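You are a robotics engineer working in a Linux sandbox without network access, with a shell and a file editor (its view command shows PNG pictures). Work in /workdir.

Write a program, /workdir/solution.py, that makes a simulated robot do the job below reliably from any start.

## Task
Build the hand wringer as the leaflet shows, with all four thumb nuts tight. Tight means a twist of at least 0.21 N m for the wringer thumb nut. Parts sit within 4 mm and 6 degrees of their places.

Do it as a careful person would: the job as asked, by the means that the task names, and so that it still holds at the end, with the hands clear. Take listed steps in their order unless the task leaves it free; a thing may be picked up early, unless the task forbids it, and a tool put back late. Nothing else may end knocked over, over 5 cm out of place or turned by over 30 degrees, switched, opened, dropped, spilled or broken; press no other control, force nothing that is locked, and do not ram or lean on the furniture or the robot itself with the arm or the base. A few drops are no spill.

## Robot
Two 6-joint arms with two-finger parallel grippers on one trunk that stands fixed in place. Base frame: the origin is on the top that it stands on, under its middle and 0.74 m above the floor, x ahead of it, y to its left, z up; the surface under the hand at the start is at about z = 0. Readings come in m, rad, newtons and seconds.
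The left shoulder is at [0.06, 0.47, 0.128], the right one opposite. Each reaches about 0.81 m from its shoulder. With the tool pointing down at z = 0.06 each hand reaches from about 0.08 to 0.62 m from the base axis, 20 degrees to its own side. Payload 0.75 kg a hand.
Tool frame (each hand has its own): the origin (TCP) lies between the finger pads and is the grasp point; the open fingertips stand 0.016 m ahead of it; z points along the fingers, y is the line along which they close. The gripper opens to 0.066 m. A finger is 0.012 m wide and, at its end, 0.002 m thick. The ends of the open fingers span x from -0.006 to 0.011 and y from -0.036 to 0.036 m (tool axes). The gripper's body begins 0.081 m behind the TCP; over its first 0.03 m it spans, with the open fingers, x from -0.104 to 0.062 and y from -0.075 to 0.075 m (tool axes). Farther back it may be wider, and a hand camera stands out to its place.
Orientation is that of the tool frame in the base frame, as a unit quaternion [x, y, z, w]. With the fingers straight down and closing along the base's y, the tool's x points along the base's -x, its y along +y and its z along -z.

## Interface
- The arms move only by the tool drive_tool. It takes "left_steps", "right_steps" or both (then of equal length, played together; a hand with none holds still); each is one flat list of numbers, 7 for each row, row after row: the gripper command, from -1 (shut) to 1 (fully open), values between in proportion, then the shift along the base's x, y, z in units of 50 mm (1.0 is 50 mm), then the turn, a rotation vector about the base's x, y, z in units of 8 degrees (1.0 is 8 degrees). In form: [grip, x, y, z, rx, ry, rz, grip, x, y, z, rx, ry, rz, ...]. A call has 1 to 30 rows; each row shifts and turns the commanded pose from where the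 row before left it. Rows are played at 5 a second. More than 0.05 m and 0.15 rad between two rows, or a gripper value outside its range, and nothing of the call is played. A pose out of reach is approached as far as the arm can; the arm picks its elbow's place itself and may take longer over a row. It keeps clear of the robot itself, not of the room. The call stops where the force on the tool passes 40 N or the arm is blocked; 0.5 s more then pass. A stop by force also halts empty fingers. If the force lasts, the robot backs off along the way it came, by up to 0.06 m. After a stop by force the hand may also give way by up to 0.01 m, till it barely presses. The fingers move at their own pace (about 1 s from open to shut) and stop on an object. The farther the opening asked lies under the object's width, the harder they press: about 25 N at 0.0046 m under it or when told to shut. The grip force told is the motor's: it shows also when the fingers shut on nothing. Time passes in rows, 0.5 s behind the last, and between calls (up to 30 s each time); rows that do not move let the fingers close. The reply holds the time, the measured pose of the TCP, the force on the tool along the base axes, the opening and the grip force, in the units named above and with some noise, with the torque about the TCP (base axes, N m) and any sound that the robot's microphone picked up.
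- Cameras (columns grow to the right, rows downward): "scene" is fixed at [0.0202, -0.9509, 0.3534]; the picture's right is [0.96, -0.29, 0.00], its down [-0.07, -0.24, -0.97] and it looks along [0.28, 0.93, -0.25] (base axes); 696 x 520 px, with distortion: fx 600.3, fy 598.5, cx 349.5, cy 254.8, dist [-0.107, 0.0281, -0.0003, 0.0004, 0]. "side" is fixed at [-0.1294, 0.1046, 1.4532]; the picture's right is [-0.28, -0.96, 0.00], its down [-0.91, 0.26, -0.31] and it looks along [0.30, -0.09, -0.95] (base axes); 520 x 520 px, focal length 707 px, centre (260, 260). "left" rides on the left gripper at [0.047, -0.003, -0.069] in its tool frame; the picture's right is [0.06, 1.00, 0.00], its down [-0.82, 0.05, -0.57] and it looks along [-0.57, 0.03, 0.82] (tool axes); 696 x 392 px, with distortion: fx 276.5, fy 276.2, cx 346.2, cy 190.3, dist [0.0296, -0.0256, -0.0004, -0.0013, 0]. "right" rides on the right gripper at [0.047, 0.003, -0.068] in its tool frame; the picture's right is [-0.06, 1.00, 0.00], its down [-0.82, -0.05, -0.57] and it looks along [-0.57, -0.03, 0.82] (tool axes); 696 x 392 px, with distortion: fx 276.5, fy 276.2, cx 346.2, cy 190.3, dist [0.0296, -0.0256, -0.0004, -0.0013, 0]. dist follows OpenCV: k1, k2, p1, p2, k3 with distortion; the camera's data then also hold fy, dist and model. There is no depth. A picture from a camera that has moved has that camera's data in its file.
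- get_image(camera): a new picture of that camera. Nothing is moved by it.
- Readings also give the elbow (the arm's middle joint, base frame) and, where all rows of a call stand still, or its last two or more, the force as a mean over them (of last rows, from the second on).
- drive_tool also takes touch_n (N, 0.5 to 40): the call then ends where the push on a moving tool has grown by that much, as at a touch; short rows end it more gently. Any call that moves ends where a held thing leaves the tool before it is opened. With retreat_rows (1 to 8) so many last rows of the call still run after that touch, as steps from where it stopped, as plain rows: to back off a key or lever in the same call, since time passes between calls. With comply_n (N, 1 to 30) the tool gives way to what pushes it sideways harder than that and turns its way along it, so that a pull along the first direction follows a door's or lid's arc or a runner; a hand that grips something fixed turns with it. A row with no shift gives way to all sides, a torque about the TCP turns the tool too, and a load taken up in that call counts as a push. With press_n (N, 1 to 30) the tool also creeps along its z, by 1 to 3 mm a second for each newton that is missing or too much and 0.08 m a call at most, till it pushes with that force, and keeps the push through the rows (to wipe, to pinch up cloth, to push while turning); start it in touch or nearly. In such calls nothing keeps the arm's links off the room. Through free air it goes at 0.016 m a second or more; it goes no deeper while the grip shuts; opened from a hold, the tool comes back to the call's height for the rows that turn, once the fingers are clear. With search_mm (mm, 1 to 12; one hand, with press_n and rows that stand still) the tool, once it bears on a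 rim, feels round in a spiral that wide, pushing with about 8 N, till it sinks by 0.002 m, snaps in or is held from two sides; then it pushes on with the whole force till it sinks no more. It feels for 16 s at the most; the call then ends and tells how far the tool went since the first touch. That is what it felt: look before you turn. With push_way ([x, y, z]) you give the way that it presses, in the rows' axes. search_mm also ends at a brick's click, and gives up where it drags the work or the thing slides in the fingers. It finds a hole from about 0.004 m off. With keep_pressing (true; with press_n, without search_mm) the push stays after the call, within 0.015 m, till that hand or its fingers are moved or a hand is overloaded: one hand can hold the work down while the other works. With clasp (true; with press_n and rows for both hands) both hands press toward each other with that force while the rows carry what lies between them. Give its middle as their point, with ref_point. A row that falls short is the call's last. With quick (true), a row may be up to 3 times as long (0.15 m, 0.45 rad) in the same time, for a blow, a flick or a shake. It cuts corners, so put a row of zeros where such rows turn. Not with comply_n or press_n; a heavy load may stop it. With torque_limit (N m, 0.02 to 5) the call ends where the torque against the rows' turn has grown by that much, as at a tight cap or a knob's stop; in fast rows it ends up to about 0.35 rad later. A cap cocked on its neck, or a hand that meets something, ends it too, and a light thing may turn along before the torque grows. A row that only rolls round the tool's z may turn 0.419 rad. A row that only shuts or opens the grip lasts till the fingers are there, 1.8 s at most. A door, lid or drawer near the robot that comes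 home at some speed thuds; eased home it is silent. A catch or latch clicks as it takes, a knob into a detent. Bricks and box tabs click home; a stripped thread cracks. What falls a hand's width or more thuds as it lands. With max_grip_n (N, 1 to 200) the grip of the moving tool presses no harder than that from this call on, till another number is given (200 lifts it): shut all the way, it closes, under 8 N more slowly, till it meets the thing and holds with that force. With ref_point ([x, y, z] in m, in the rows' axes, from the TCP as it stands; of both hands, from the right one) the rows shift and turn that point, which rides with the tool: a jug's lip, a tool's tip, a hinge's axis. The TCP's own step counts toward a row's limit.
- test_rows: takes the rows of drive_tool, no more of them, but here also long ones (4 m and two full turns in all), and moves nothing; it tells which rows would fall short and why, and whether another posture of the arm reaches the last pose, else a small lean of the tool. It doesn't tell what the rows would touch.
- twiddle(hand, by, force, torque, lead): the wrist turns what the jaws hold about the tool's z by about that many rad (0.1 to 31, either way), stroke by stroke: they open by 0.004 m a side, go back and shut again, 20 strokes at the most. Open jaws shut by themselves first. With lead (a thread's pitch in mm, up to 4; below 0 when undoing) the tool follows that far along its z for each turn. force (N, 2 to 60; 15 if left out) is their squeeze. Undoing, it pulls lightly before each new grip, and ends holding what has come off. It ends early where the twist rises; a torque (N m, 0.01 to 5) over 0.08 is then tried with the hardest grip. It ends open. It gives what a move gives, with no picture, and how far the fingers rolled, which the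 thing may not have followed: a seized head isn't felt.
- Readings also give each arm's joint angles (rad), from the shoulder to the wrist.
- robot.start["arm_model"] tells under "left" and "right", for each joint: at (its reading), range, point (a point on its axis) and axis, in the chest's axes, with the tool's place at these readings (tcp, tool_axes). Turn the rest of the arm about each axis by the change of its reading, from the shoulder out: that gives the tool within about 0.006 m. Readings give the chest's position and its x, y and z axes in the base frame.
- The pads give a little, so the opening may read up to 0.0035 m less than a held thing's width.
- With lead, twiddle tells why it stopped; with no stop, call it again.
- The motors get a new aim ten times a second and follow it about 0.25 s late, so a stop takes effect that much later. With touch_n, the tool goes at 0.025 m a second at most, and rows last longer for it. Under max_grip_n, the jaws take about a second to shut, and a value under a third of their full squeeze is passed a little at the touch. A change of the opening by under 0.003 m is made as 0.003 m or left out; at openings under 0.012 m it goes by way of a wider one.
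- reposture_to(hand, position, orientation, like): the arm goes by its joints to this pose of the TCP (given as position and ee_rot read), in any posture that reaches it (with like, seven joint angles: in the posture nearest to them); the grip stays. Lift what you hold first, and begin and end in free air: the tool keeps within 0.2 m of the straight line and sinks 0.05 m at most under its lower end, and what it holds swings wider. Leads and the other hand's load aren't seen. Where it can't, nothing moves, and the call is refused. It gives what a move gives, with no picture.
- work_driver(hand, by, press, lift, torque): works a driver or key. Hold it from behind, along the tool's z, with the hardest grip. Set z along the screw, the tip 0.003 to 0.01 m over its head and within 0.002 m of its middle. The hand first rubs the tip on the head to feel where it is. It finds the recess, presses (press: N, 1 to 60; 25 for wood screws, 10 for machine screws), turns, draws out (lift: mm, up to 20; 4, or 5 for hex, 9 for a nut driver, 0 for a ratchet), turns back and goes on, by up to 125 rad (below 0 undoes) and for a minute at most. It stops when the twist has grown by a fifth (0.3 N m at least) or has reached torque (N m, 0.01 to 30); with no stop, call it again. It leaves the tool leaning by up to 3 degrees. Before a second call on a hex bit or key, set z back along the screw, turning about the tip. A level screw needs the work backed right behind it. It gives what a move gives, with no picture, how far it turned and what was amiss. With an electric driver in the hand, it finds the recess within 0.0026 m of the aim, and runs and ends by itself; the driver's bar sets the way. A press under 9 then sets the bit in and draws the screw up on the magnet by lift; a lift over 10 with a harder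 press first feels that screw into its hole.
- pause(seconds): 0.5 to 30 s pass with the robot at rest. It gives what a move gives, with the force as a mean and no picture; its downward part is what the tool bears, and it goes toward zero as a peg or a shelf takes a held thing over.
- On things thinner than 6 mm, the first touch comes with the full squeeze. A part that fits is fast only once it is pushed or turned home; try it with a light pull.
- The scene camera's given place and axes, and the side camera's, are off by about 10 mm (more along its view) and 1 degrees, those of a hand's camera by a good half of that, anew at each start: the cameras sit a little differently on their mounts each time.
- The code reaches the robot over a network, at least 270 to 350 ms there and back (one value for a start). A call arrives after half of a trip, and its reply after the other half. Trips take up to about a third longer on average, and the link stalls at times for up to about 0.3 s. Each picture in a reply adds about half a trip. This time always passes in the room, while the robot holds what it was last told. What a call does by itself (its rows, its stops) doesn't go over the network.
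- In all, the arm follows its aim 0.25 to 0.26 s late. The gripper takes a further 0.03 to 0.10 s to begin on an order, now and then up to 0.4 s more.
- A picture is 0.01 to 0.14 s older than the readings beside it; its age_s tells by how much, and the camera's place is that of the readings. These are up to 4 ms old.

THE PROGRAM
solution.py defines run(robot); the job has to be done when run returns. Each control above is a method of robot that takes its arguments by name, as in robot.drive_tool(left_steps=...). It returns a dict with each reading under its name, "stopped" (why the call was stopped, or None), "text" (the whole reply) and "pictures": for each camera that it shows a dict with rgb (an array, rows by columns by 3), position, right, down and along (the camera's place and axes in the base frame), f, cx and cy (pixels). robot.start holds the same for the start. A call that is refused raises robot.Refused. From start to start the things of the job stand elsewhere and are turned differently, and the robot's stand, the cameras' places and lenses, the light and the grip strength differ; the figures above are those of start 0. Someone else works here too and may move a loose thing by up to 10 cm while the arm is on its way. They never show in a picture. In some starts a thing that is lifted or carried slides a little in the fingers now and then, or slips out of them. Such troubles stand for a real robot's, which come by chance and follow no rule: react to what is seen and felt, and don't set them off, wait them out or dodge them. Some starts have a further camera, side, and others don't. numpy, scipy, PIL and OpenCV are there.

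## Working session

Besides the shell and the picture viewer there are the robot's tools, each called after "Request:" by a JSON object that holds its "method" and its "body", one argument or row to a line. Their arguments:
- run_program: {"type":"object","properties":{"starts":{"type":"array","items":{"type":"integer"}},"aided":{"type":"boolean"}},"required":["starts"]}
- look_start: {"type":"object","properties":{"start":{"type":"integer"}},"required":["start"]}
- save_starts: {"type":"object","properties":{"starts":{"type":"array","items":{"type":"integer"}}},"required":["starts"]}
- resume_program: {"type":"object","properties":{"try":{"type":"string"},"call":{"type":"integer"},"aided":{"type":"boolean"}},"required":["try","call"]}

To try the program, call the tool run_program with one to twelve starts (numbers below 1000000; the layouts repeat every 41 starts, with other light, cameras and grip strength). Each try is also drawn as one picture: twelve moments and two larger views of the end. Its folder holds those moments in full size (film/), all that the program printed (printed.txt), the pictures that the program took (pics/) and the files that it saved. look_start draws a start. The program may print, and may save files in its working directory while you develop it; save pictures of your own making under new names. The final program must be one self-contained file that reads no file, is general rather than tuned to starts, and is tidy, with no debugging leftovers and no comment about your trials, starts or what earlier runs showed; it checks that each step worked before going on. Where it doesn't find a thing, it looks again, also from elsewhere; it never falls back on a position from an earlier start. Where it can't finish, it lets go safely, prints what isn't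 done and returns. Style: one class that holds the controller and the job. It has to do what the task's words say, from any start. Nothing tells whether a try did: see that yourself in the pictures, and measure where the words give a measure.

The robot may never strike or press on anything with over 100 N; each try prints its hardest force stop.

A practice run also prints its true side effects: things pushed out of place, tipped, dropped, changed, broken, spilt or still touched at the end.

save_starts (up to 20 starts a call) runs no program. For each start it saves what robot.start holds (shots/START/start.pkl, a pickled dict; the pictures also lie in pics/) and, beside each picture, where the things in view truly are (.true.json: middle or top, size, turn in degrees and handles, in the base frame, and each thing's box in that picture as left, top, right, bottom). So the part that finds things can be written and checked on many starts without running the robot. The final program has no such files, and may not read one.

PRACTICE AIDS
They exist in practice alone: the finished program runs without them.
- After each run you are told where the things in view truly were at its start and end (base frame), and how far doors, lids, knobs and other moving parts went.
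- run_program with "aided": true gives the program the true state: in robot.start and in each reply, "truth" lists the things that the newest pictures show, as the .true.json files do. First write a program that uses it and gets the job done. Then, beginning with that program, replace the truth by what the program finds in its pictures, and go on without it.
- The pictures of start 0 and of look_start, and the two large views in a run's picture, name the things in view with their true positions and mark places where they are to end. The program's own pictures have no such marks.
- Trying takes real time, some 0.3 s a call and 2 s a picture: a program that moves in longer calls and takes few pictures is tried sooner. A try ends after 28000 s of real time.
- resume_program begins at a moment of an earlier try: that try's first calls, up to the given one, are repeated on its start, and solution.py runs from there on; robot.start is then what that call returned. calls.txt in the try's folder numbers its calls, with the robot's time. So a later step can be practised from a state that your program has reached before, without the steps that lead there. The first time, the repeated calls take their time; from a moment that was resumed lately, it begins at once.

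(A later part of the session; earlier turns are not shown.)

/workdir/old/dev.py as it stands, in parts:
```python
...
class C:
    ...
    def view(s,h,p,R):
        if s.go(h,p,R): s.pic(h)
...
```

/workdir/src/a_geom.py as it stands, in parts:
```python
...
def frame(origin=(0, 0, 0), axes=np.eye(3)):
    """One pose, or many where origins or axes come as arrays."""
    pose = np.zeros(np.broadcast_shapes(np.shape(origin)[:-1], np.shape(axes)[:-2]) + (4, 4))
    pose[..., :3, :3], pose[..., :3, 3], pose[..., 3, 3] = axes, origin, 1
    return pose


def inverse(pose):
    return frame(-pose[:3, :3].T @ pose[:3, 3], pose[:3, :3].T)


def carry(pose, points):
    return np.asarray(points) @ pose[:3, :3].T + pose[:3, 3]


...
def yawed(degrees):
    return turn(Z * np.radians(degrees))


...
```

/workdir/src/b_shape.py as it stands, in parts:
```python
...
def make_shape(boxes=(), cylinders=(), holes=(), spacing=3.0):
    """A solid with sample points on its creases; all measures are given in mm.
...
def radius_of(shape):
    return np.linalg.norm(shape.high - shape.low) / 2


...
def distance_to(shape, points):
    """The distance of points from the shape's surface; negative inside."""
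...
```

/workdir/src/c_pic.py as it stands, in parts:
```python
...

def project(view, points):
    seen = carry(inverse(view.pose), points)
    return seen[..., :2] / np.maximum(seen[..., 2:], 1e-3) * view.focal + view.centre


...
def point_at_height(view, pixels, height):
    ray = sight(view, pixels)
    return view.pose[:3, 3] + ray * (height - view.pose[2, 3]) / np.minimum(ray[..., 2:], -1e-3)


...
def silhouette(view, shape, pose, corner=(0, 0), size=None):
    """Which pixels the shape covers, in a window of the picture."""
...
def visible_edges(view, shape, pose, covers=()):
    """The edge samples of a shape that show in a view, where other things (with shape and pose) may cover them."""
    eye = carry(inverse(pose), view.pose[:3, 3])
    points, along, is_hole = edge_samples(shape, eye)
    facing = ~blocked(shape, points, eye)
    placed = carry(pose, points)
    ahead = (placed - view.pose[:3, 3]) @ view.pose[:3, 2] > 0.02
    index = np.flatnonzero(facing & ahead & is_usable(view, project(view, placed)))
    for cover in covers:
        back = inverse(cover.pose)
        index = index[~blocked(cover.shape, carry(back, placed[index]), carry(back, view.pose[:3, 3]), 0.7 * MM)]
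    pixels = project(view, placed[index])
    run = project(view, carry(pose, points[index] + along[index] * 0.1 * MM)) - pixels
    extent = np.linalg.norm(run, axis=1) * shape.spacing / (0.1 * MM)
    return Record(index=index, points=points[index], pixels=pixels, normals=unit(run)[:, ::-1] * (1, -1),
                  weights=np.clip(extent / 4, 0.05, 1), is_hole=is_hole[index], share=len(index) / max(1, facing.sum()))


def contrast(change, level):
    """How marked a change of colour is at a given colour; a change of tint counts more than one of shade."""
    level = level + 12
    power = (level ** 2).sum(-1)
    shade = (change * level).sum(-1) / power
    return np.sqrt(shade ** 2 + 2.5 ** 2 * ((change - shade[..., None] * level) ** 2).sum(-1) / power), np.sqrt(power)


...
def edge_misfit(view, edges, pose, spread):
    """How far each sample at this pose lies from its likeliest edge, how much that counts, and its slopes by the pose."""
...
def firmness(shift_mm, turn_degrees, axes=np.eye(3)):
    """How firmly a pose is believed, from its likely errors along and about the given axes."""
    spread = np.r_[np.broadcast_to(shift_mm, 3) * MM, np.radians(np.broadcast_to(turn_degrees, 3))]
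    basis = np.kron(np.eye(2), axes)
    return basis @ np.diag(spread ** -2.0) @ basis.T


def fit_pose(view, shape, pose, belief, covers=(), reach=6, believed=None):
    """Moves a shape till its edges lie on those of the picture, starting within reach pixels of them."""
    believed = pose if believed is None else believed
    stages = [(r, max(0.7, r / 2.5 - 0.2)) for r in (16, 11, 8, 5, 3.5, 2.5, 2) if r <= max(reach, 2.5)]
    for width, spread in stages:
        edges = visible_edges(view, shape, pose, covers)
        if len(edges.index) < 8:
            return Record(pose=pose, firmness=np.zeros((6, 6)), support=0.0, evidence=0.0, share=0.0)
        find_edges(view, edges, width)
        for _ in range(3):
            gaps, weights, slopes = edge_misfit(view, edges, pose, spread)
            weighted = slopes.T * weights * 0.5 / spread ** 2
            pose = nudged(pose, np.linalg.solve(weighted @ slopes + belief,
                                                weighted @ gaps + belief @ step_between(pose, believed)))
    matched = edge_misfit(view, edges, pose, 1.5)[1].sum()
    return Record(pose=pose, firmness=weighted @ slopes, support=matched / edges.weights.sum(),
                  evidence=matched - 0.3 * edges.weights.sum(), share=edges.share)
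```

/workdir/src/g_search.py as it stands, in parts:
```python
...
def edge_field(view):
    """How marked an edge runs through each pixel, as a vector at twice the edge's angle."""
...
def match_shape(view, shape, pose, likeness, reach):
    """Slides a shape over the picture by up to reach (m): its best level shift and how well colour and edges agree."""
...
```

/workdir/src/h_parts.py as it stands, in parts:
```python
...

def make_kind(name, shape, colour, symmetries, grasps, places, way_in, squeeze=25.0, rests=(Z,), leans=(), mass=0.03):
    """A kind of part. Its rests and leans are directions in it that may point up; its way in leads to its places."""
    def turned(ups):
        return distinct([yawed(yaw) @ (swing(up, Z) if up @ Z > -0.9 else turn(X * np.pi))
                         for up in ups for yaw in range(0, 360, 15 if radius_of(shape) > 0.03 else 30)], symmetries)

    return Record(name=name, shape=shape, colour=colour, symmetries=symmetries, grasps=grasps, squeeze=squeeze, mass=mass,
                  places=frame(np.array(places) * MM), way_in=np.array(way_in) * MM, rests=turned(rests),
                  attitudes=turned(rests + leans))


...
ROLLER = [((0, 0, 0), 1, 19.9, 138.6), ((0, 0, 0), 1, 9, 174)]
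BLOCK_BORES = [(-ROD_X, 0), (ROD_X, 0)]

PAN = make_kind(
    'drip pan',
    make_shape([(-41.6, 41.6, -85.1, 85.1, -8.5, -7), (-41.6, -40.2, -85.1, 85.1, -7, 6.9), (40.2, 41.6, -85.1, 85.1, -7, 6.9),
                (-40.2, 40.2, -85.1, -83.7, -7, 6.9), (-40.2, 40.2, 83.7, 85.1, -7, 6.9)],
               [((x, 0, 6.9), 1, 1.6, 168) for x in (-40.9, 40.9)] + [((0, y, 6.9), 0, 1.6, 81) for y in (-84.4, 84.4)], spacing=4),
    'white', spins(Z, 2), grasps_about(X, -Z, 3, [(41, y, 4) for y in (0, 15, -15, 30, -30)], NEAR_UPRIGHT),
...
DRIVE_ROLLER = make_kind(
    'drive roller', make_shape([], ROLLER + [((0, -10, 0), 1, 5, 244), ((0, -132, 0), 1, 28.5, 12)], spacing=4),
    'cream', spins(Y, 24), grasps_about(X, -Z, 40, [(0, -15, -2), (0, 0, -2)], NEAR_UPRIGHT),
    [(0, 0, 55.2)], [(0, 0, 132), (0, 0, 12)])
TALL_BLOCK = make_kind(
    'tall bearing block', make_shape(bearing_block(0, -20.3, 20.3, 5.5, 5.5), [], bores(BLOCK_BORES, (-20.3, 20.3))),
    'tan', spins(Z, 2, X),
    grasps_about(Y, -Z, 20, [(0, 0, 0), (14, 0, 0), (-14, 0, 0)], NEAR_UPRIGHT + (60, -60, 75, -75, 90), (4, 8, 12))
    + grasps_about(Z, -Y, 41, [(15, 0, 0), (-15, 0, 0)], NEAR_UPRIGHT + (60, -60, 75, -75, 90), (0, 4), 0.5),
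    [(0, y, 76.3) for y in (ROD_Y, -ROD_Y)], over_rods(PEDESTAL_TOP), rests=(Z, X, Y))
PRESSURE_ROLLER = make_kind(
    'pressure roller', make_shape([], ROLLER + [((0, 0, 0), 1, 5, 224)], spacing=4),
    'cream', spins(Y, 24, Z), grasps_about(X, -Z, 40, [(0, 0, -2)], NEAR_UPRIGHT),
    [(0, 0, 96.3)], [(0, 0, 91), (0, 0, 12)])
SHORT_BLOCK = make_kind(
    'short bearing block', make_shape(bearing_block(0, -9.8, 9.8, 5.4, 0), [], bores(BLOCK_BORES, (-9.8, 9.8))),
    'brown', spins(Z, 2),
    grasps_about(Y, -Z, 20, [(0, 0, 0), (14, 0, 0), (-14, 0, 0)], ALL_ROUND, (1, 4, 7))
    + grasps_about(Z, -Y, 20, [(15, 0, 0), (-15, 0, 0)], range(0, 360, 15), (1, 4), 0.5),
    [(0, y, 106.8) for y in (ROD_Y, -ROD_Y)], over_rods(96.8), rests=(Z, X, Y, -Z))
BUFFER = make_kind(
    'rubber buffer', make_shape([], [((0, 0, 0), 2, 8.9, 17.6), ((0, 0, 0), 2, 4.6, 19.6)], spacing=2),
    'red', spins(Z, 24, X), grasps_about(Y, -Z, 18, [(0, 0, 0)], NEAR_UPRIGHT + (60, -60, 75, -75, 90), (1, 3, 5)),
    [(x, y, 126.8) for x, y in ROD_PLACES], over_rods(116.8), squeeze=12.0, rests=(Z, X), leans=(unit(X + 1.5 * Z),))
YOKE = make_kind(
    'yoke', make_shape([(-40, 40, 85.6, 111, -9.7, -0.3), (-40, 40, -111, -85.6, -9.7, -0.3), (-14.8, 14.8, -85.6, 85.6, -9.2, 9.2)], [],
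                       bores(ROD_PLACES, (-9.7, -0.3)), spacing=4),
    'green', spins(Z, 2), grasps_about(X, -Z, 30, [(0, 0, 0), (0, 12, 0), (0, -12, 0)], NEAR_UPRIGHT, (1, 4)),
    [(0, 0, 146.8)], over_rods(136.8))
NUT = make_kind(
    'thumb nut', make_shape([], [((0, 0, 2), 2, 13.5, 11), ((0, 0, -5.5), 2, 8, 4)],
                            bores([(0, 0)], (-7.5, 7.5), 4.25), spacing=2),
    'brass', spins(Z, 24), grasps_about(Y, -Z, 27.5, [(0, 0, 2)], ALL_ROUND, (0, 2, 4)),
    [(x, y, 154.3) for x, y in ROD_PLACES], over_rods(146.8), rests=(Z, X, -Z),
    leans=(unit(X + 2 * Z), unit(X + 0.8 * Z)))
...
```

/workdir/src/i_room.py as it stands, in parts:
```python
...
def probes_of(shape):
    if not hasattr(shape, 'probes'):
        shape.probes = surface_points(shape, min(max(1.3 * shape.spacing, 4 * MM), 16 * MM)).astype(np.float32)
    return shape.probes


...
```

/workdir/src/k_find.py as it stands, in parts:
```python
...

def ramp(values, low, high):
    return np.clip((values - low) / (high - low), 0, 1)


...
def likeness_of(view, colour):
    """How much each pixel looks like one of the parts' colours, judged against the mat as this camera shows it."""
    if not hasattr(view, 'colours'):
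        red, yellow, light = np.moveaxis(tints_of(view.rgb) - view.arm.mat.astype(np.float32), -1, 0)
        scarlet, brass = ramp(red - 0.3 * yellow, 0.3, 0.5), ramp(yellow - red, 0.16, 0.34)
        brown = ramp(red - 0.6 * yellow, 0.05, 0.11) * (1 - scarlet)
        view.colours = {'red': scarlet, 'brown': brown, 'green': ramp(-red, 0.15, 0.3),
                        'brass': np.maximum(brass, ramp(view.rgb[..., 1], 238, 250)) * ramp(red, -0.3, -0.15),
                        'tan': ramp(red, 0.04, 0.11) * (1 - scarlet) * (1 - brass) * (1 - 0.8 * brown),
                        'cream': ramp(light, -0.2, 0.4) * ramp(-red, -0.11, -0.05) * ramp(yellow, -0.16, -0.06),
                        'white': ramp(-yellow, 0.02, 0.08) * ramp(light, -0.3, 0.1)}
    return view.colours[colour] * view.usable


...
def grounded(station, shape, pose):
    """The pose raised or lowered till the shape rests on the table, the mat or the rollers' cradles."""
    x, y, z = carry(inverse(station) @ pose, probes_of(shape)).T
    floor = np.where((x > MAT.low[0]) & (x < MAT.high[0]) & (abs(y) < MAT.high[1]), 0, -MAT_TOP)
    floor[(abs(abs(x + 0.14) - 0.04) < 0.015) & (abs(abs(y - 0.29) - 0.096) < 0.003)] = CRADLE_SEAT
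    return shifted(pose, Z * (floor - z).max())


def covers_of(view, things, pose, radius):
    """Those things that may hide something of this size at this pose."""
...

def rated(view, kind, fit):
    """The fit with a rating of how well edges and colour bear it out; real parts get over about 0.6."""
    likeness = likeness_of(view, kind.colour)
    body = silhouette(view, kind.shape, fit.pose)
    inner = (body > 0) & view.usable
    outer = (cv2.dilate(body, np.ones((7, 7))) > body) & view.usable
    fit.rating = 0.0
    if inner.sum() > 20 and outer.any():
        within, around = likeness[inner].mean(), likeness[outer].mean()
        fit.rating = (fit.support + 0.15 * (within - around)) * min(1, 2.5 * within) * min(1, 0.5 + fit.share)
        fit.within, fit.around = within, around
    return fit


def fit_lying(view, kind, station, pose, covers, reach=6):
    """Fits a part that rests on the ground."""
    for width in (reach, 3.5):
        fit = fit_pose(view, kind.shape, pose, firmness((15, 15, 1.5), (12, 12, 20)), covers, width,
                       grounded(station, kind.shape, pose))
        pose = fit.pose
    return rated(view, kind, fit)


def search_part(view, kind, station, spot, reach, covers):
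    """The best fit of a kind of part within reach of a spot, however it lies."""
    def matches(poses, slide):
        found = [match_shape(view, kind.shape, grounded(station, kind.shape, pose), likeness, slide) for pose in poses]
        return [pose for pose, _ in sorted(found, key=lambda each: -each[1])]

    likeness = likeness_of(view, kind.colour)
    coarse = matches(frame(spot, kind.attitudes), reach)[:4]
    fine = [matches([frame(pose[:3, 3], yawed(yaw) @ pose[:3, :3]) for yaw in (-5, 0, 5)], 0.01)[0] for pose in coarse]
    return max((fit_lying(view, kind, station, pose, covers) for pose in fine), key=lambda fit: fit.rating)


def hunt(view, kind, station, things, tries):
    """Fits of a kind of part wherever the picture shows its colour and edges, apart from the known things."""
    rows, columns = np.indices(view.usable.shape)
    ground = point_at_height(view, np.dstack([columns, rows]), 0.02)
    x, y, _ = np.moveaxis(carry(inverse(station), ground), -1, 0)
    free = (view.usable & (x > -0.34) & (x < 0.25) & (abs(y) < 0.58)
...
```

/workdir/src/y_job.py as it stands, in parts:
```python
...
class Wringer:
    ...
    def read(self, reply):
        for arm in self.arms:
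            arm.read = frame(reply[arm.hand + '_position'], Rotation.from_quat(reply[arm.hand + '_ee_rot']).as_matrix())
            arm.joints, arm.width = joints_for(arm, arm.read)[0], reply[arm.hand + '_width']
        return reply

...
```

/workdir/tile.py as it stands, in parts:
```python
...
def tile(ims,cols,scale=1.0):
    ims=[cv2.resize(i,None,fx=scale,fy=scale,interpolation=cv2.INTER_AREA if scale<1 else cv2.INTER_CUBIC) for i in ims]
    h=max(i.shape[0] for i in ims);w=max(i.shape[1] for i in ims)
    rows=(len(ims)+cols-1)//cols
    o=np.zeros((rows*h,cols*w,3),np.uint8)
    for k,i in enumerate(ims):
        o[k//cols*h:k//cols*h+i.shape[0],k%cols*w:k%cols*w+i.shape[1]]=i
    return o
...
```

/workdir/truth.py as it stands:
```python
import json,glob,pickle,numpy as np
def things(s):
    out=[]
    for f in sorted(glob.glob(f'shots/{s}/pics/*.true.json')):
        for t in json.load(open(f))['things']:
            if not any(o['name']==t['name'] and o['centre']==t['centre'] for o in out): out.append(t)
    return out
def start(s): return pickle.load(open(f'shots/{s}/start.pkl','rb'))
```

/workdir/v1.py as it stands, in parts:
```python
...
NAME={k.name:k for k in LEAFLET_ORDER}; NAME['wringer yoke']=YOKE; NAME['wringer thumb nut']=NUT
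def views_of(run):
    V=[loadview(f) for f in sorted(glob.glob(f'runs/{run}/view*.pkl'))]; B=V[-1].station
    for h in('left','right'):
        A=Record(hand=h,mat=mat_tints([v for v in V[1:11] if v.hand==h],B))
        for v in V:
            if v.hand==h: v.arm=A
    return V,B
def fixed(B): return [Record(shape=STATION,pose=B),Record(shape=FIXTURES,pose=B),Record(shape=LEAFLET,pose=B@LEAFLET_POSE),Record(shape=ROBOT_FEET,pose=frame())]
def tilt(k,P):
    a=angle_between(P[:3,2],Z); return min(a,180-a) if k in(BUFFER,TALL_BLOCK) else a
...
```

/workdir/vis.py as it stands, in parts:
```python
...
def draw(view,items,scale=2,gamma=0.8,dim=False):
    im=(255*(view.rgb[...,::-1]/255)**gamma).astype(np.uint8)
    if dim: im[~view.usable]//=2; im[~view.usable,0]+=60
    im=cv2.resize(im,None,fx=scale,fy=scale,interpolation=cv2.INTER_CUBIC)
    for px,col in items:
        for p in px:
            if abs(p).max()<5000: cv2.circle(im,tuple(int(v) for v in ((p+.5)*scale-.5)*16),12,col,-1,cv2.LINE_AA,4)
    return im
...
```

```bash
cd /workdir; python - <<'E'
p='/workdir/src/k_find.py'; s=open(p).read()
s=s[:s.index("def rated(")]+'''def rated(view, kind, fit):
    """The fit with a rating of how well edges and colour bear it out."""
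    def likeness_within(shape, colour):
        inner = (silhouette(view, shape, fit.pose) > 0) & view.usable
        outer = (cv2.dilate(inner.view(np.uint8), np.ones((7, 7))) > inner) & view.usable
        return [likeness_of(view, colour)[area].sum() / max(area.sum(), 20) for area in (inner, outer)]

    within, around = likeness_within(kind.shape, kind.colour)
    marked = min(within, likeness_within(*kind.mark)[0]) if kind.mark else within
    fit.rating = (fit.support + 0.15 * (within - around)) * min(1, 2.5 * marked) * min(1, 0.45 + fit.share)
    return fit


def fit_lying(view, kind, station, pose, covers, reach=6):
    """Fits a part that rests on the ground."""
    for width in (reach, 3.5):
        fit = fit_pose(view, kind.shape, pose, firmness((15, 15, 1.5), (12, 12, 20)), covers, width,
                       grounded(station, kind.shape, pose))
        pose = fit.pose
    return rated(view, kind, fit)


def search_part(view, kind, station, spot, reach, things):
    """The best fit of a kind of part within reach of a spot, however it lies."""
    def matches(picture, poses, slide):
        likeness = likeness_of(picture, kind.colour)
        found = [match_shape(picture, kind.shape, grounded(station, kind.shape, pose), likeness, slide) for pose in poses]
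        return [pose for pose, _ in sorted(found, key=lambda each: -each[1])]

    radius, rough = radius_of(kind.shape), view
    while radius * rough.focal[0] > 45 * np.linalg.norm(spot - view.pose[:3, 3]):
        rough = halved(rough)
    coarse = matches(rough, frame(spot, kind.attitudes), reach)[:4]
    fine = [matches(view, [frame(pose[:3, 3], yawed(yaw) @ pose[:3, :3]) for yaw in (-5, 0, 5)], 0.008)[0] for pose in coarse]
    covers = covers_of(view, things, frame(spot), radius + reach)
    return max((fit_lying(view, kind, station, pose, covers) for pose in fine), key=lambda fit: fit.rating)


def hunting_ground(view, kind, station, things):
    """Where a view shows the table, free of known things, and how much each spot there hints at a kind of part."""
    small = halved(view)
    ground = point_at_height(small, np.dstack(np.indices(small.usable.shape)[::-1]), 0.02)
    x, y, _ = np.moveaxis(carry(inverse(station), ground), -1, 0)
    distance = np.linalg.norm(ground - view.pose[:3, 3], axis=-1)
    free = small.usable & (x > -0.36) & (x < 0.25) & (abs(y) < 0.58) & (distance < 0.42)
    for each in things:
        free &= cv2.dilate(silhouette(small, each.shape, each.pose), np.ones((5, 5))) == 0
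    field = cv2.pyrDown(edge_field(view)) * free[..., None]
    layers = np.dstack([field, np.linalg.norm(field, axis=-1), likeness_of(small, kind.colour) * free])
    size = int(min(radius_of(kind.shape), 0.07) * small.focal[0] / view.pose[2, 3]) | 1
    layers = cv2.blur(cv2.blur(layers, (size, size)), (size, size))
    varied = np.maximum(layers[..., 2] - np.linalg.norm(layers[..., :2], axis=-1), 0)
    return Record(view=view, ground=ground, hints=layers[..., 3] * np.sqrt(varied) * free * (1 - distance))


def hunt(views, kind, station, things, count):
    """Fits of up to so many parts of a kind that the views show besides the known things."""
    grounds, fits = [hunting_ground(view, kind, station, things) for view in views], []
    radius = radius_of(kind.shape)
    for _ in range(3 * count + 2 * len(views)):
        best = max(grounds, key=lambda each: each.hints.max())
        if best.hints.max() < 0.04 or sum(fit.rating > SURE for fit in fits) >= count:
            break
        spot = best.ground.reshape(-1, 3)[best.hints.argmax()]
        fit = search_part(best.view, kind, station, spot, 0.7 * radius + 0.005, things)
        fit.view=best.view; fit.hint=best.hints.max(); TRIED.append((kind,fit))
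        best.hints *= np.linalg.norm(best.ground - spot, axis=-1) > 0.7 * min(radius, 0.06)
        if fit.rating > DOUBTFUL:
            rivals = [each for each in fits if overlap(kind.shape, fit.pose, each.pose)]
            if all(fit.rating > each.rating for each in rivals):
                fits = [each for each in fits if all(each is not rival for rival in rivals)] + [fit]
            for each in grounds if fit.rating > SURE else [best]:
                each.hints *= cv2.dilate(silhouette(halved(each.view), kind.shape, fit.pose), np.ones((5, 5))) == 0
    return sorted(fits, key=lambda fit: -fit.rating)[:count]


def overlap(shape, pose, other):
    return np.mean(distance_to(shape, carry(inverse(other) @ pose, probes_of(shape))) < 1 * MM) > 0.1


'''
s=s.replace("def ramp(","SURE, DOUBTFUL = 0.72, 0.5\nTRIED=[]\n\n\ndef ramp(")
open(p,'w').write(s)
p='/workdir/src/c_pic.py'; s=open(p).read()
s=s.replace("def project(view",'''def halved(view):
    if not hasattr(view, 'half'):
        view.half = Record(rgb=cv2.pyrDown(view.rgb), focal=view.focal / 2, centre=view.centre / 2, pose=view.pose,
                           usable=view.usable[::2, ::2], arm=view.arm)
    return view.half


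def project(view''',1)
open(p,'w').write(s)
p='/workdir/src/h_parts.py'; s=open(p).read()
s=s.replace("leans=(), mass=0.03):","leans=(), mass=0.03,\n              mark=None):").replace("attitudes=turned(rests + leans))","attitudes=turned(rests + leans), mark=mark)")
s=s.replace("[((0, -10, 0), 1, 5, 244), ((0, -132, 0), 1, 28.5, 12)]","[((0, -10, 0), 1, 5, 244), WHEEL]").replace("BLOCK_BORES = [","WHEEL = ((0, -132, 0), 1, 28.5, 12)\nBLOCK_BORES = [")
s=s.replace("[(0, 0, 55.2)], [(0, 0, 132), (0, 0, 12)])","[(0, 0, 55.2)], [(0, 0, 132), (0, 0, 12)], mark=(make_shape([], [WHEEL]), 'red'))")
open(p,'w').write(s)
E
cat > v2.py <<'E'
from v1 import *
for s in map(int,sys.argv[1:]):
    V,B=views_of(f'010_start{s}'); T=truth.things(s); t0=time.process_time(); things=fixed(B); ims=[]; line=[]
    S=[v for v in V[11:] if v.pose[2,3]>.27]
    for k in (DRIVE_ROLLER,PRESSURE_ROLLER,YOKE,PAN,BUFFER,NUT,SHORT_BLOCK,TALL_BLOCK):
        TRIED.clear(); F=hunt(S,k,B,things,len(k.places)); o=[]
        for f in F:
            d,t=min(((np.linalg.norm(f.pose[:2,3]-t['centre'][:2]),t) for t in T if NAME[t['name']] is k),key=lambda x:x[0]); d-=.013*(k is DRIVE_ROLLER)
            tt=min(t['tilt'],180-t['tilt']); e=0 if 'roller' in k.name else tilt(k,f.pose)-tt
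            bad=d>.005 or abs(e)>12
            o.append('%.2f'%f.rating+(' !d%.0f t%.0f/%d'%(d*1e3,tilt(k,f.pose),t['tilt']) if bad else ''))
            things.append(Record(shape=k.shape,pose=f.pose))
            if bad or f.rating<SURE: ims.append(around(f.view,k.shape,f.pose,1.5 if radius_of(k.shape)>.08 else 3,240 if radius_of(k.shape)>.08 else 120,text=f'{s} {k.name} {o[-1]}'))
        fa=[f.rating for _,f in TRIED if min(np.linalg.norm(f.pose[:2,3]-t['centre'][:2]) for t in T if NAME[t['name']] is k)>.025]
        line.append(f'{k.name.split()[0]}[{len(TRIED)}] '+', '.join(o)+(' MISSING'*(len(k.places)-len(F)))+(' F%.2f'%max(fa) if fa else ''))
    print(s,'cpu %.0f'%(time.process_time()-t0),' | '.join(line),flush=True)
    pickle.dump(ims,open(f'/tmp/ims{s}.pkl','wb'))
E
(timeout 500 python v2.py 2 7 15 18 > /tmp/l1 2>&1 & timeout 500 python v2.py 19 24 25 29 34 >/tmp/l2 2>&1; wait); cat /tmp/l1 /tmp/l2
```

```text
2 cpu 55 drive[39]  MISSING F0.05 | pressure[39]  MISSING F0.41 | yoke[1] 0.82 !d8 t1/0 | drip[1] 0.76 !d9 t3/0 | rubber[4] 1.01 !d6 t1/0, 1.00 !d7 t4/0, 0.97 !d8 t4/0, 0.89 !d7 t5/0 | thumb[4] 0.99 !d8 t1/0, 0.98 !d6 t1/0, 0.98 !d8 t4/0, 0.97 !d6 t1/0 | short[3] 0.97 !d8 t2/0, 0.95 !d6 t10/11 | tall[42] 0.93 !d8 t1/0, 0.59 !d203 t89/11 F0.59
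7 cpu 56 drive[37]  MISSING F0.05 | pressure[37]  MISSING F0.35 | yoke[2] 0.87 | drip[1] 0.77 | rubber[6] 0.93, 0.91, 0.91, 0.83 F0.48 | thumb[4] 0.94, 0.94, 0.94 !d5 t1/0, 0.90 | short[2] 0.93, 0.90 | tall[40] 0.70, 0.65 !d58 t89/90 F0.65
15 cpu 42 drive[39]  MISSING F0.08 | pressure[39] 0.70 !d75 t0/11 F0.70 | yoke[1] 0.85 !d5 t2/0 | drip[1] 0.72 !d5 t1/0 | rubber[4] 1.02 !d7 t2/0, 1.02 !d6 t2/0, 1.01 !d5 t3/0, 1.00 !d6 t3/0 | thumb[4] 1.08 !d7 t8/0, 1.06 !d7 t1/0, 1.03 !d6 t1/0, 0.99 !d6 t53/50 | short[2] 1.02 !d6 t10/11, 0.93 !d7 t1/0 | tall[3] 1.00 !d6 t1/0, 0.87 !d9 t87/90
18 cpu 47 drive[39]  MISSING F0.04 | pressure[28] 0.84 !d10 t5/11 F0.59 | yoke[1] 0.94 !d8 t1/0 | drip[1] 0.72 !d5 t2/0 | rubber[4] 1.02, 1.02, 1.01, 1.00 | thumb[4] 1.03, 1.02, 1.00, 0.99 | short[2] 1.01 !d6 t0/0, 0.99 | tall[42] 0.78, 0.62 !d293 t90/90 F0.62
19 cpu 42 drive[39]  MISSING F0.24 | pressure[39]  MISSING F0.38 | yoke[1] 0.91 | drip[2] 0.74 | rubber[4] 1.01 !d6 t3/0, 1.01, 1.01, 0.99 | thumb[4] 1.06, 1.04 !d2 t17/0, 1.04 !d5 t50/48, 0.89 !d6 t93/90 | short[2] 0.99 !d5 t1/0, 0.89 | tall[6] 0.92, 0.89 F0.50
24 cpu 34 drive[39] 0.61 F0.14 | pressure[18] 0.77 !d5 t3/11 F0.39 | yoke[1] 0.94 !d5 t2/0 | drip[1] 0.73 | rubber[4] 1.00 !d5 t2/0, 0.98, 0.98 !d6 t3/0, 0.76 !d9 t89/90 | thumb[4] 1.00, 1.00 !d5 t3/0, 0.95 !d7 t43/39, 0.91 !d6 t7/17 | short[2] 0.92 !d6 t1/0, 0.92 | tall[4] 0.92, 0.80 F0.27
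25 cpu 58 drive[39]  MISSING F0.19 | pressure[39]  MISSING F0.44 | yoke[1] 0.86 !d12 t1/0 | drip[1] 0.79 | rubber[5] 1.02 !d7 t3/0, 1.00 !d6 t1/0, 1.00 !d7 t3/0, 0.91 F0.44 | thumb[4] 1.03 !d7 t6/0, 1.02, 0.98 !d8 t1/0, 0.96 !d7 t1/0 | short[2] 0.99 !d8 t1/0, 0.76 | tall[42] 0.76 !d10 t84/90, 0.69 !d763 t88/13 F0.69
29 cpu 51 drive[37]  MISSING F0.19 | pressure[37]  MISSING F0.48 | yoke[1] 0.86 !d6 t1/0 | drip[2] 0.87 | rubber[4] 0.99, 0.98, 0.91 !d6 t5/0, 0.90 | thumb[4] 1.04, 1.03, 1.02, 1.00 | short[2] 1.05, 0.97 | tall[40] 0.73 !d60 t83/90, 0.70 F0.73
34 cpu 38 drive[31] 0.74 F0.23 | pressure[18] 0.81 F0.43 | yoke[1] 0.84 !d6 t1/0 | drip[2] 0.76 !d5 t1/0 | rubber[4] 1.04 !d6 t1/0, 1.03 !d6 t2/0, 1.03 !d7 t1/0, 1.00 !d7 t2/0 | thumb[4] 1.06 !d7 t1/0, 1.03 !d6 t1/0, 1.02 !d5 t2/0, 0.89 !d5 t89/90 | short[2] 1.04 !d8 t1/0, 1.03 !d6 t1/0 | tall[29] 0.95 !d5 t1/0, 0.92 !d7 t11/11 F0.64
```

```bash
cd /workdir; cat > tmp_a.py <<'E'
from v1 import *
ims=[]
for s,ns in ((7,(12,13,14,15,16,17,18,19)),(2,(15,16,17,18))):
    V,B=views_of(f'010_start{s}')
    for n in ns:
        v=V[n-1]; im=draw(v,[],1,1); L=(likeness_of(v,'cream')*255).astype(np.uint8); im=cv2.resize(np.hstack([im,np.dstack([L]*3)]),None,fx=.45,fy=.45,interpolation=cv2.INTER_AREA); cv2.putText(im,f'{s} {n} {v.hand}',(5,20),0,.6,(0,255,255),1); ims.append(im)
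o=np.vstack([np.hstack(ims[k:k+3]) for k in range(0,12,3)])
ims=[i for s in(2,7,18,25,29) for i in pickle.load(open(f'/tmp/ims{s}.pkl','rb'))[-2:]]
t=tile(ims,5); o=np.vstack([o[:,:1800],t])
cv2.imwrite('/tmp/o.png',o)
E
python tmp_a.py
```

```text
(no output)
```

View /tmp/o.png

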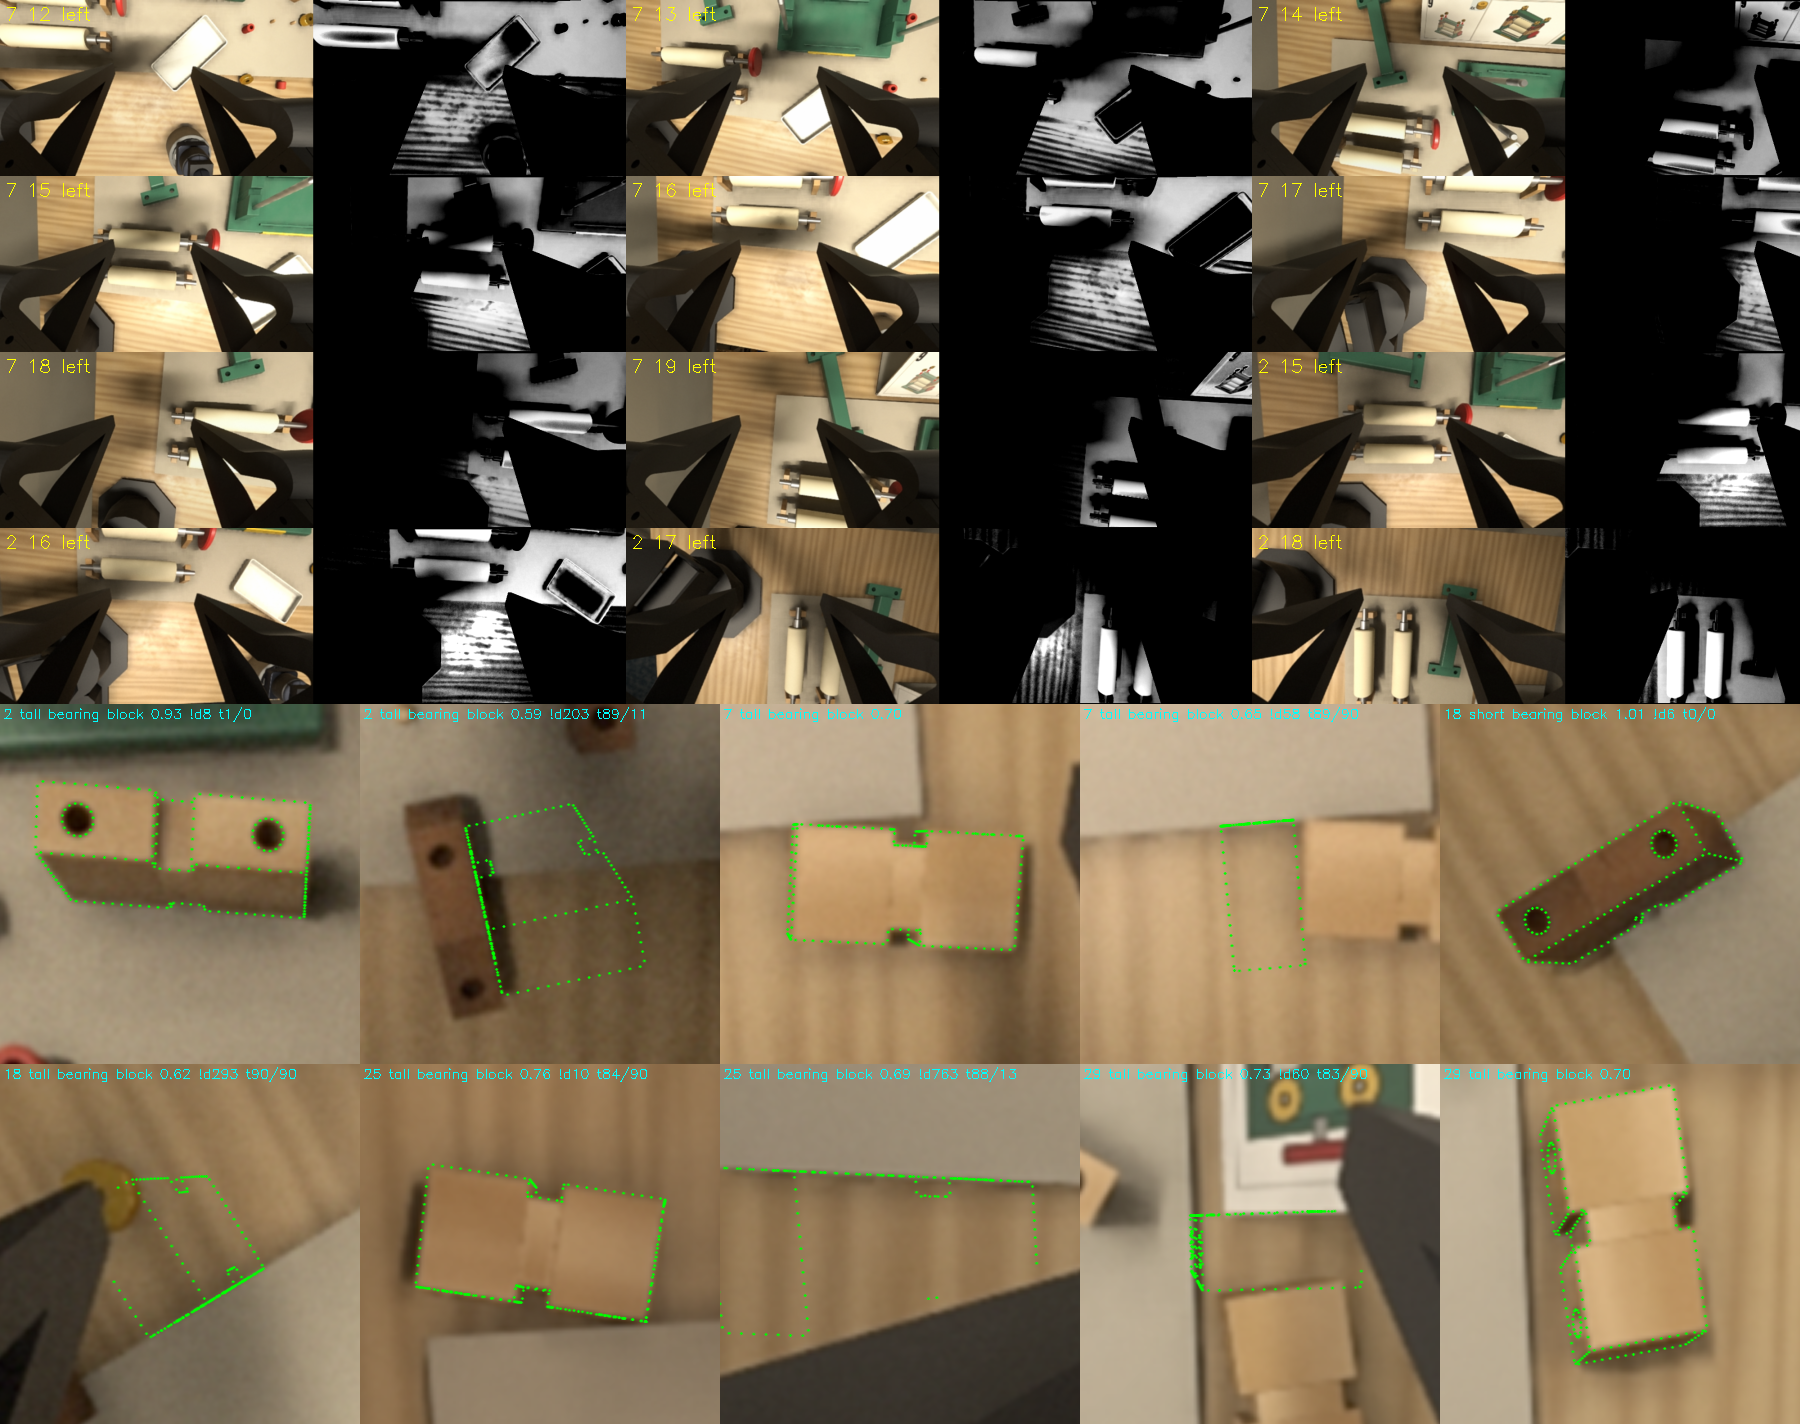

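```bash
cd /workdir; python - <<'E'
p='/workdir/src/k_find.py'; s=open(p).read()
s=s.replace("""        brown = ramp(""","""        shade = cv2.blur(np.dstack([light * view.usable, view.usable]), (int(view.focal[0] * 0.4),) * 2)
        bright = ramp(light - shade[..., 0] / (shade[..., 1] + 1e-3), 0.03, 0.25)
        brown = ramp(""")
s=s.replace("'cream': ramp(light, -0.2, 0.4) * ramp(-red, -0.11, -0.05) * ramp(yellow, -0.16, -0.06),","'cream': bright * ramp(-red, -0.09, -0.04) * ramp(red, -0.2, -0.13),")
s=s.replace("varied = np.maximum(layers[..., 2] - np.linalg","varied = np.maximum(layers[..., 2] - 0.85 * np.linalg")
s=s.replace("""        if fit.rating > DOUBTFUL:
            rivals""","""        if fit.rating > DOUBTFUL:
            fit.rating = rating_in_all(views, kind, station, fit.pose, things)
        if fit.rating > DOUBTFUL:
            rivals""")
s=s.replace("def hunting_ground(",'''def rating_in_all(views, kind, station, pose, things):
    """The mean rating of a pose over the views that show the most of it, from nearest by."""
    def shown(view):
        return visible_edges(view, kind.shape, pose).share ** 2 / np.linalg.norm(view.pose[:3, 3] - pose[:3, 3])

    views = sorted(views, key=shown)[-3:]
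    fits = [fit_lying(view, kind, station, pose, covers_of(view, things, pose, radius_of(kind.shape)), 4) for view in views]
    return np.average([fit.rating for fit in fits], weights=[(shown(view) * fit.share) ** 2 + 1e-9 for view, fit in zip(views, fits)])


def hunting_ground(''')
open(p,'w').write(s)
p='/workdir/src/c_pic.py'; s=open(p).read()
s=s.replace("""    extent = np.linalg.norm(run, axis=1) * shape.spacing / (0.1 * MM)
""","""    extent = np.linalg.norm(run, axis=1) * shape.spacing / (0.1 * MM)
    weights = np.clip(extent / 4, 0.05, 1)
""").replace("weights=np.clip(extent / 4, 0.05, 1), is_hole","weights=weights, is_hole")
s=s.replace("""    matched = edge_misfit(view, edges, pose, 1.5)[1].sum()
    return Record(pose=pose, firmness=weighted @ slopes, support=matched / edges.weights.sum(),
                  evidence=matched - 0.3 * edges.weights.sum(), share=edges.share)
""","""    edges.weights = edges.weights / crowds(edges)
    return Record(pose=pose, firmness=weighted @ slopes, share=edges.share,
                  support=edge_misfit(view, edges, pose, 1.5)[1].sum() / edges.weights.sum())
""").replace("support=0.0, evidence=0.0, share=0.0","support=0.0, share=0.0")
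s=s.replace("def contrast(",'''def crowds(edges):
    """How many edges of a shape run together at each sample, so that they count as one in the picture."""
    gaps = edges.pixels[:, None].astype(np.float32) - edges.pixels.astype(np.float32)
    across = (gaps * edges.normals[:, None]).sum(-1)
    near = (abs(across) < 1.5) * np.maximum(1 - np.sqrt((gaps ** 2).sum(-1)) / 8, 0) * (edges.normals @ edges.normals.T) ** 2
    return np.maximum(near @ np.minimum(edges.extent, 8) / 8, 1)


def contrast(''').replace("weights=weights, is_hole=is_hole[index],","weights=np.clip(extent / 4, 0.05, 1), extent=extent,").replace("    weights = np.clip(extent / 4, 0.05, 1)\n","")
open(p,'w').write(s)
E
grep -n "is_hole" src/*.py | cut -c1-150
python - <<'E'
p='/workdir/v2.py'; s=open(p).read()
s=s.replace("    for k in (DRIVE_ROLLER,PRESSURE_ROLLER,YOKE,PAN,BUFFER,NUT,SHORT_BLOCK,TALL_BLOCK):","    off=np.zeros(2)\n    for k in (YOKE,PAN,DRIVE_ROLLER,PRESSURE_ROLLER,BUFFER,NUT,SHORT_BLOCK,TALL_BLOCK):").replace("d>.005","d>.012")
open(p,'w').write(s)
E
(timeout 500 python v2.py 2 7 15 18 > /tmp/l1 2>&1 & timeout 500 python v2.py 19 24 25 29 34 >/tmp/l2 2>&1; wait); cat /tmp/l1 /tmp/l2
```

```text
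src/b_shape.py:23:    def add_circle(centre, axis, radius, is_hole):
src/b_shape.py:24:        count = max(16, int(2 * np.pi * radius / shape.spacing * (1.5 if is_hole else 1)))
src/b_shape.py:27:        samples.append((centre + radius * out, np.cross(eye[axis], out), out, np.full(count, is_hole)))
src/b_shape.py:44:    points, along, across, is_hole = (np.concatenate(part) for part in zip(*samples))
src/b_shape.py:47:    keep = is_hole | (solid % 2 == 1)
src/b_shape.py:48:    shape.points, shape.along, shape.is_hole = points[keep], along[keep], is_hole[keep]
src/b_shape.py:92:    return points, np.concatenate(along), np.r_[shape.is_hole, np.zeros(len(points) - len(shape.points), bool)]
src/c_pic.py:69:    points, along, is_hole = edge_samples(shape, eye)
src/e_fingers.py:28:    fingers = Record(points=np.concatenate(points), along=np.concatenate(along), is_hole=np.zeros(80, bool),
2 cpu 79 yoke[1] 0.92 | drip[39] 0.62 F0.25 | drive[39] 0.67 F0.12 | pressure[39] 0.69 F0.47 | rubber[4] 0.97, 0.97, 0.95, 0.93 | thumb[4] 0.98, 0.95, 0.94, 0.82 | short[3] 0.96, 0.93 | tall[42] 0.91, 0.56 F0.48
7 cpu 62 yoke[1] 0.84 | drip[37] 0.70 F0.36 | drive[14] 0.79 F0.01 | pressure[2] 0.85 F0.45 | rubber[6] 0.90, 0.87, 0.82, 0.72 | thumb[4] 0.95, 0.93, 0.93, 0.91 | short[2] 0.91, 0.90 | tall[40] 0.66 MISSING F0.48
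15 cpu 14 yoke[2] 0.91 | drip[1] 0.77 | drive[3] 0.75 F0.00 | pressure[8] 0.74 F0.50 | rubber[4] 1.01, 1.00, 0.97, 0.96 | thumb[4] 1.00, 0.99, 0.97, 0.96 | short[2] 0.96, 0.95 | tall[4] 0.93, 0.77
18 cpu 61 yoke[1] 0.96 | drip[34] 0.72 F0.16 | drive[12] 0.73 F0.14 | pressure[12] 0.83 F0.45 | rubber[4] 1.02, 1.01, 1.01, 0.98 | thumb[4] 1.01, 1.01, 1.00, 0.98 | short[2] 1.01, 0.98 | tall[42] 0.54 MISSING F0.44
19 cpu 72 yoke[1] 0.90 | drip[39] 0.65 | drive[39] 0.68 F0.18 | pressure[35] 0.74 F0.45 | rubber[6] 0.95, 0.95, 0.88, 0.77 | thumb[4] 0.99 !d2 t17/0, 0.99, 0.83, 0.74 | short[2] 0.99, 0.89 | tall[5] 0.94, 0.89 F0.42
24 cpu 41 yoke[1] 0.91 | drip[1] 0.75 | drive[33] 0.74 F0.12 | pressure[31] 0.80 F0.48 | rubber[7] 0.83, 0.81, 0.78, 0.74 | thumb[4] 0.98, 0.94, 0.87, 0.85 | short[2] 0.95, 0.95 | tall[4] 0.81, 0.78 F0.21
25 cpu 41 yoke[5] 0.90 | drip[1] 0.76 | drive[12] 0.77 F0.00 | pressure[9] 0.85 F0.26 | rubber[4] 0.87, 0.85, 0.84, 0.82 | thumb[4] 1.00, 1.00, 1.00, 0.96 | short[3] 0.99, 0.95 | tall[42] 0.79, 0.68 F0.48
29 cpu 45 yoke[1] 0.86 | drip[2] 0.79 | drive[37] 0.66 F0.12 | pressure[4] 0.73 F0.45 | rubber[4] 0.99, 0.98, 0.96, 0.88 | thumb[4] 1.01, 0.98, 0.97, 0.96 | short[2] 0.97, 0.72 | tall[40] 0.71, 0.59 !d60 t83/90 F0.59
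34 cpu 70 yoke[1] 0.92 | drip[39] 0.71 | drive[39] 0.56 F0.47 | pressure[11] 0.85 F0.41 | rubber[4] 1.02, 1.01, 1.01, 1.00 | thumb[4] 1.04, 1.04, 1.03, 0.89 | short[2] 1.03, 1.02 | tall[28] 0.96, 0.85 F0.49
```

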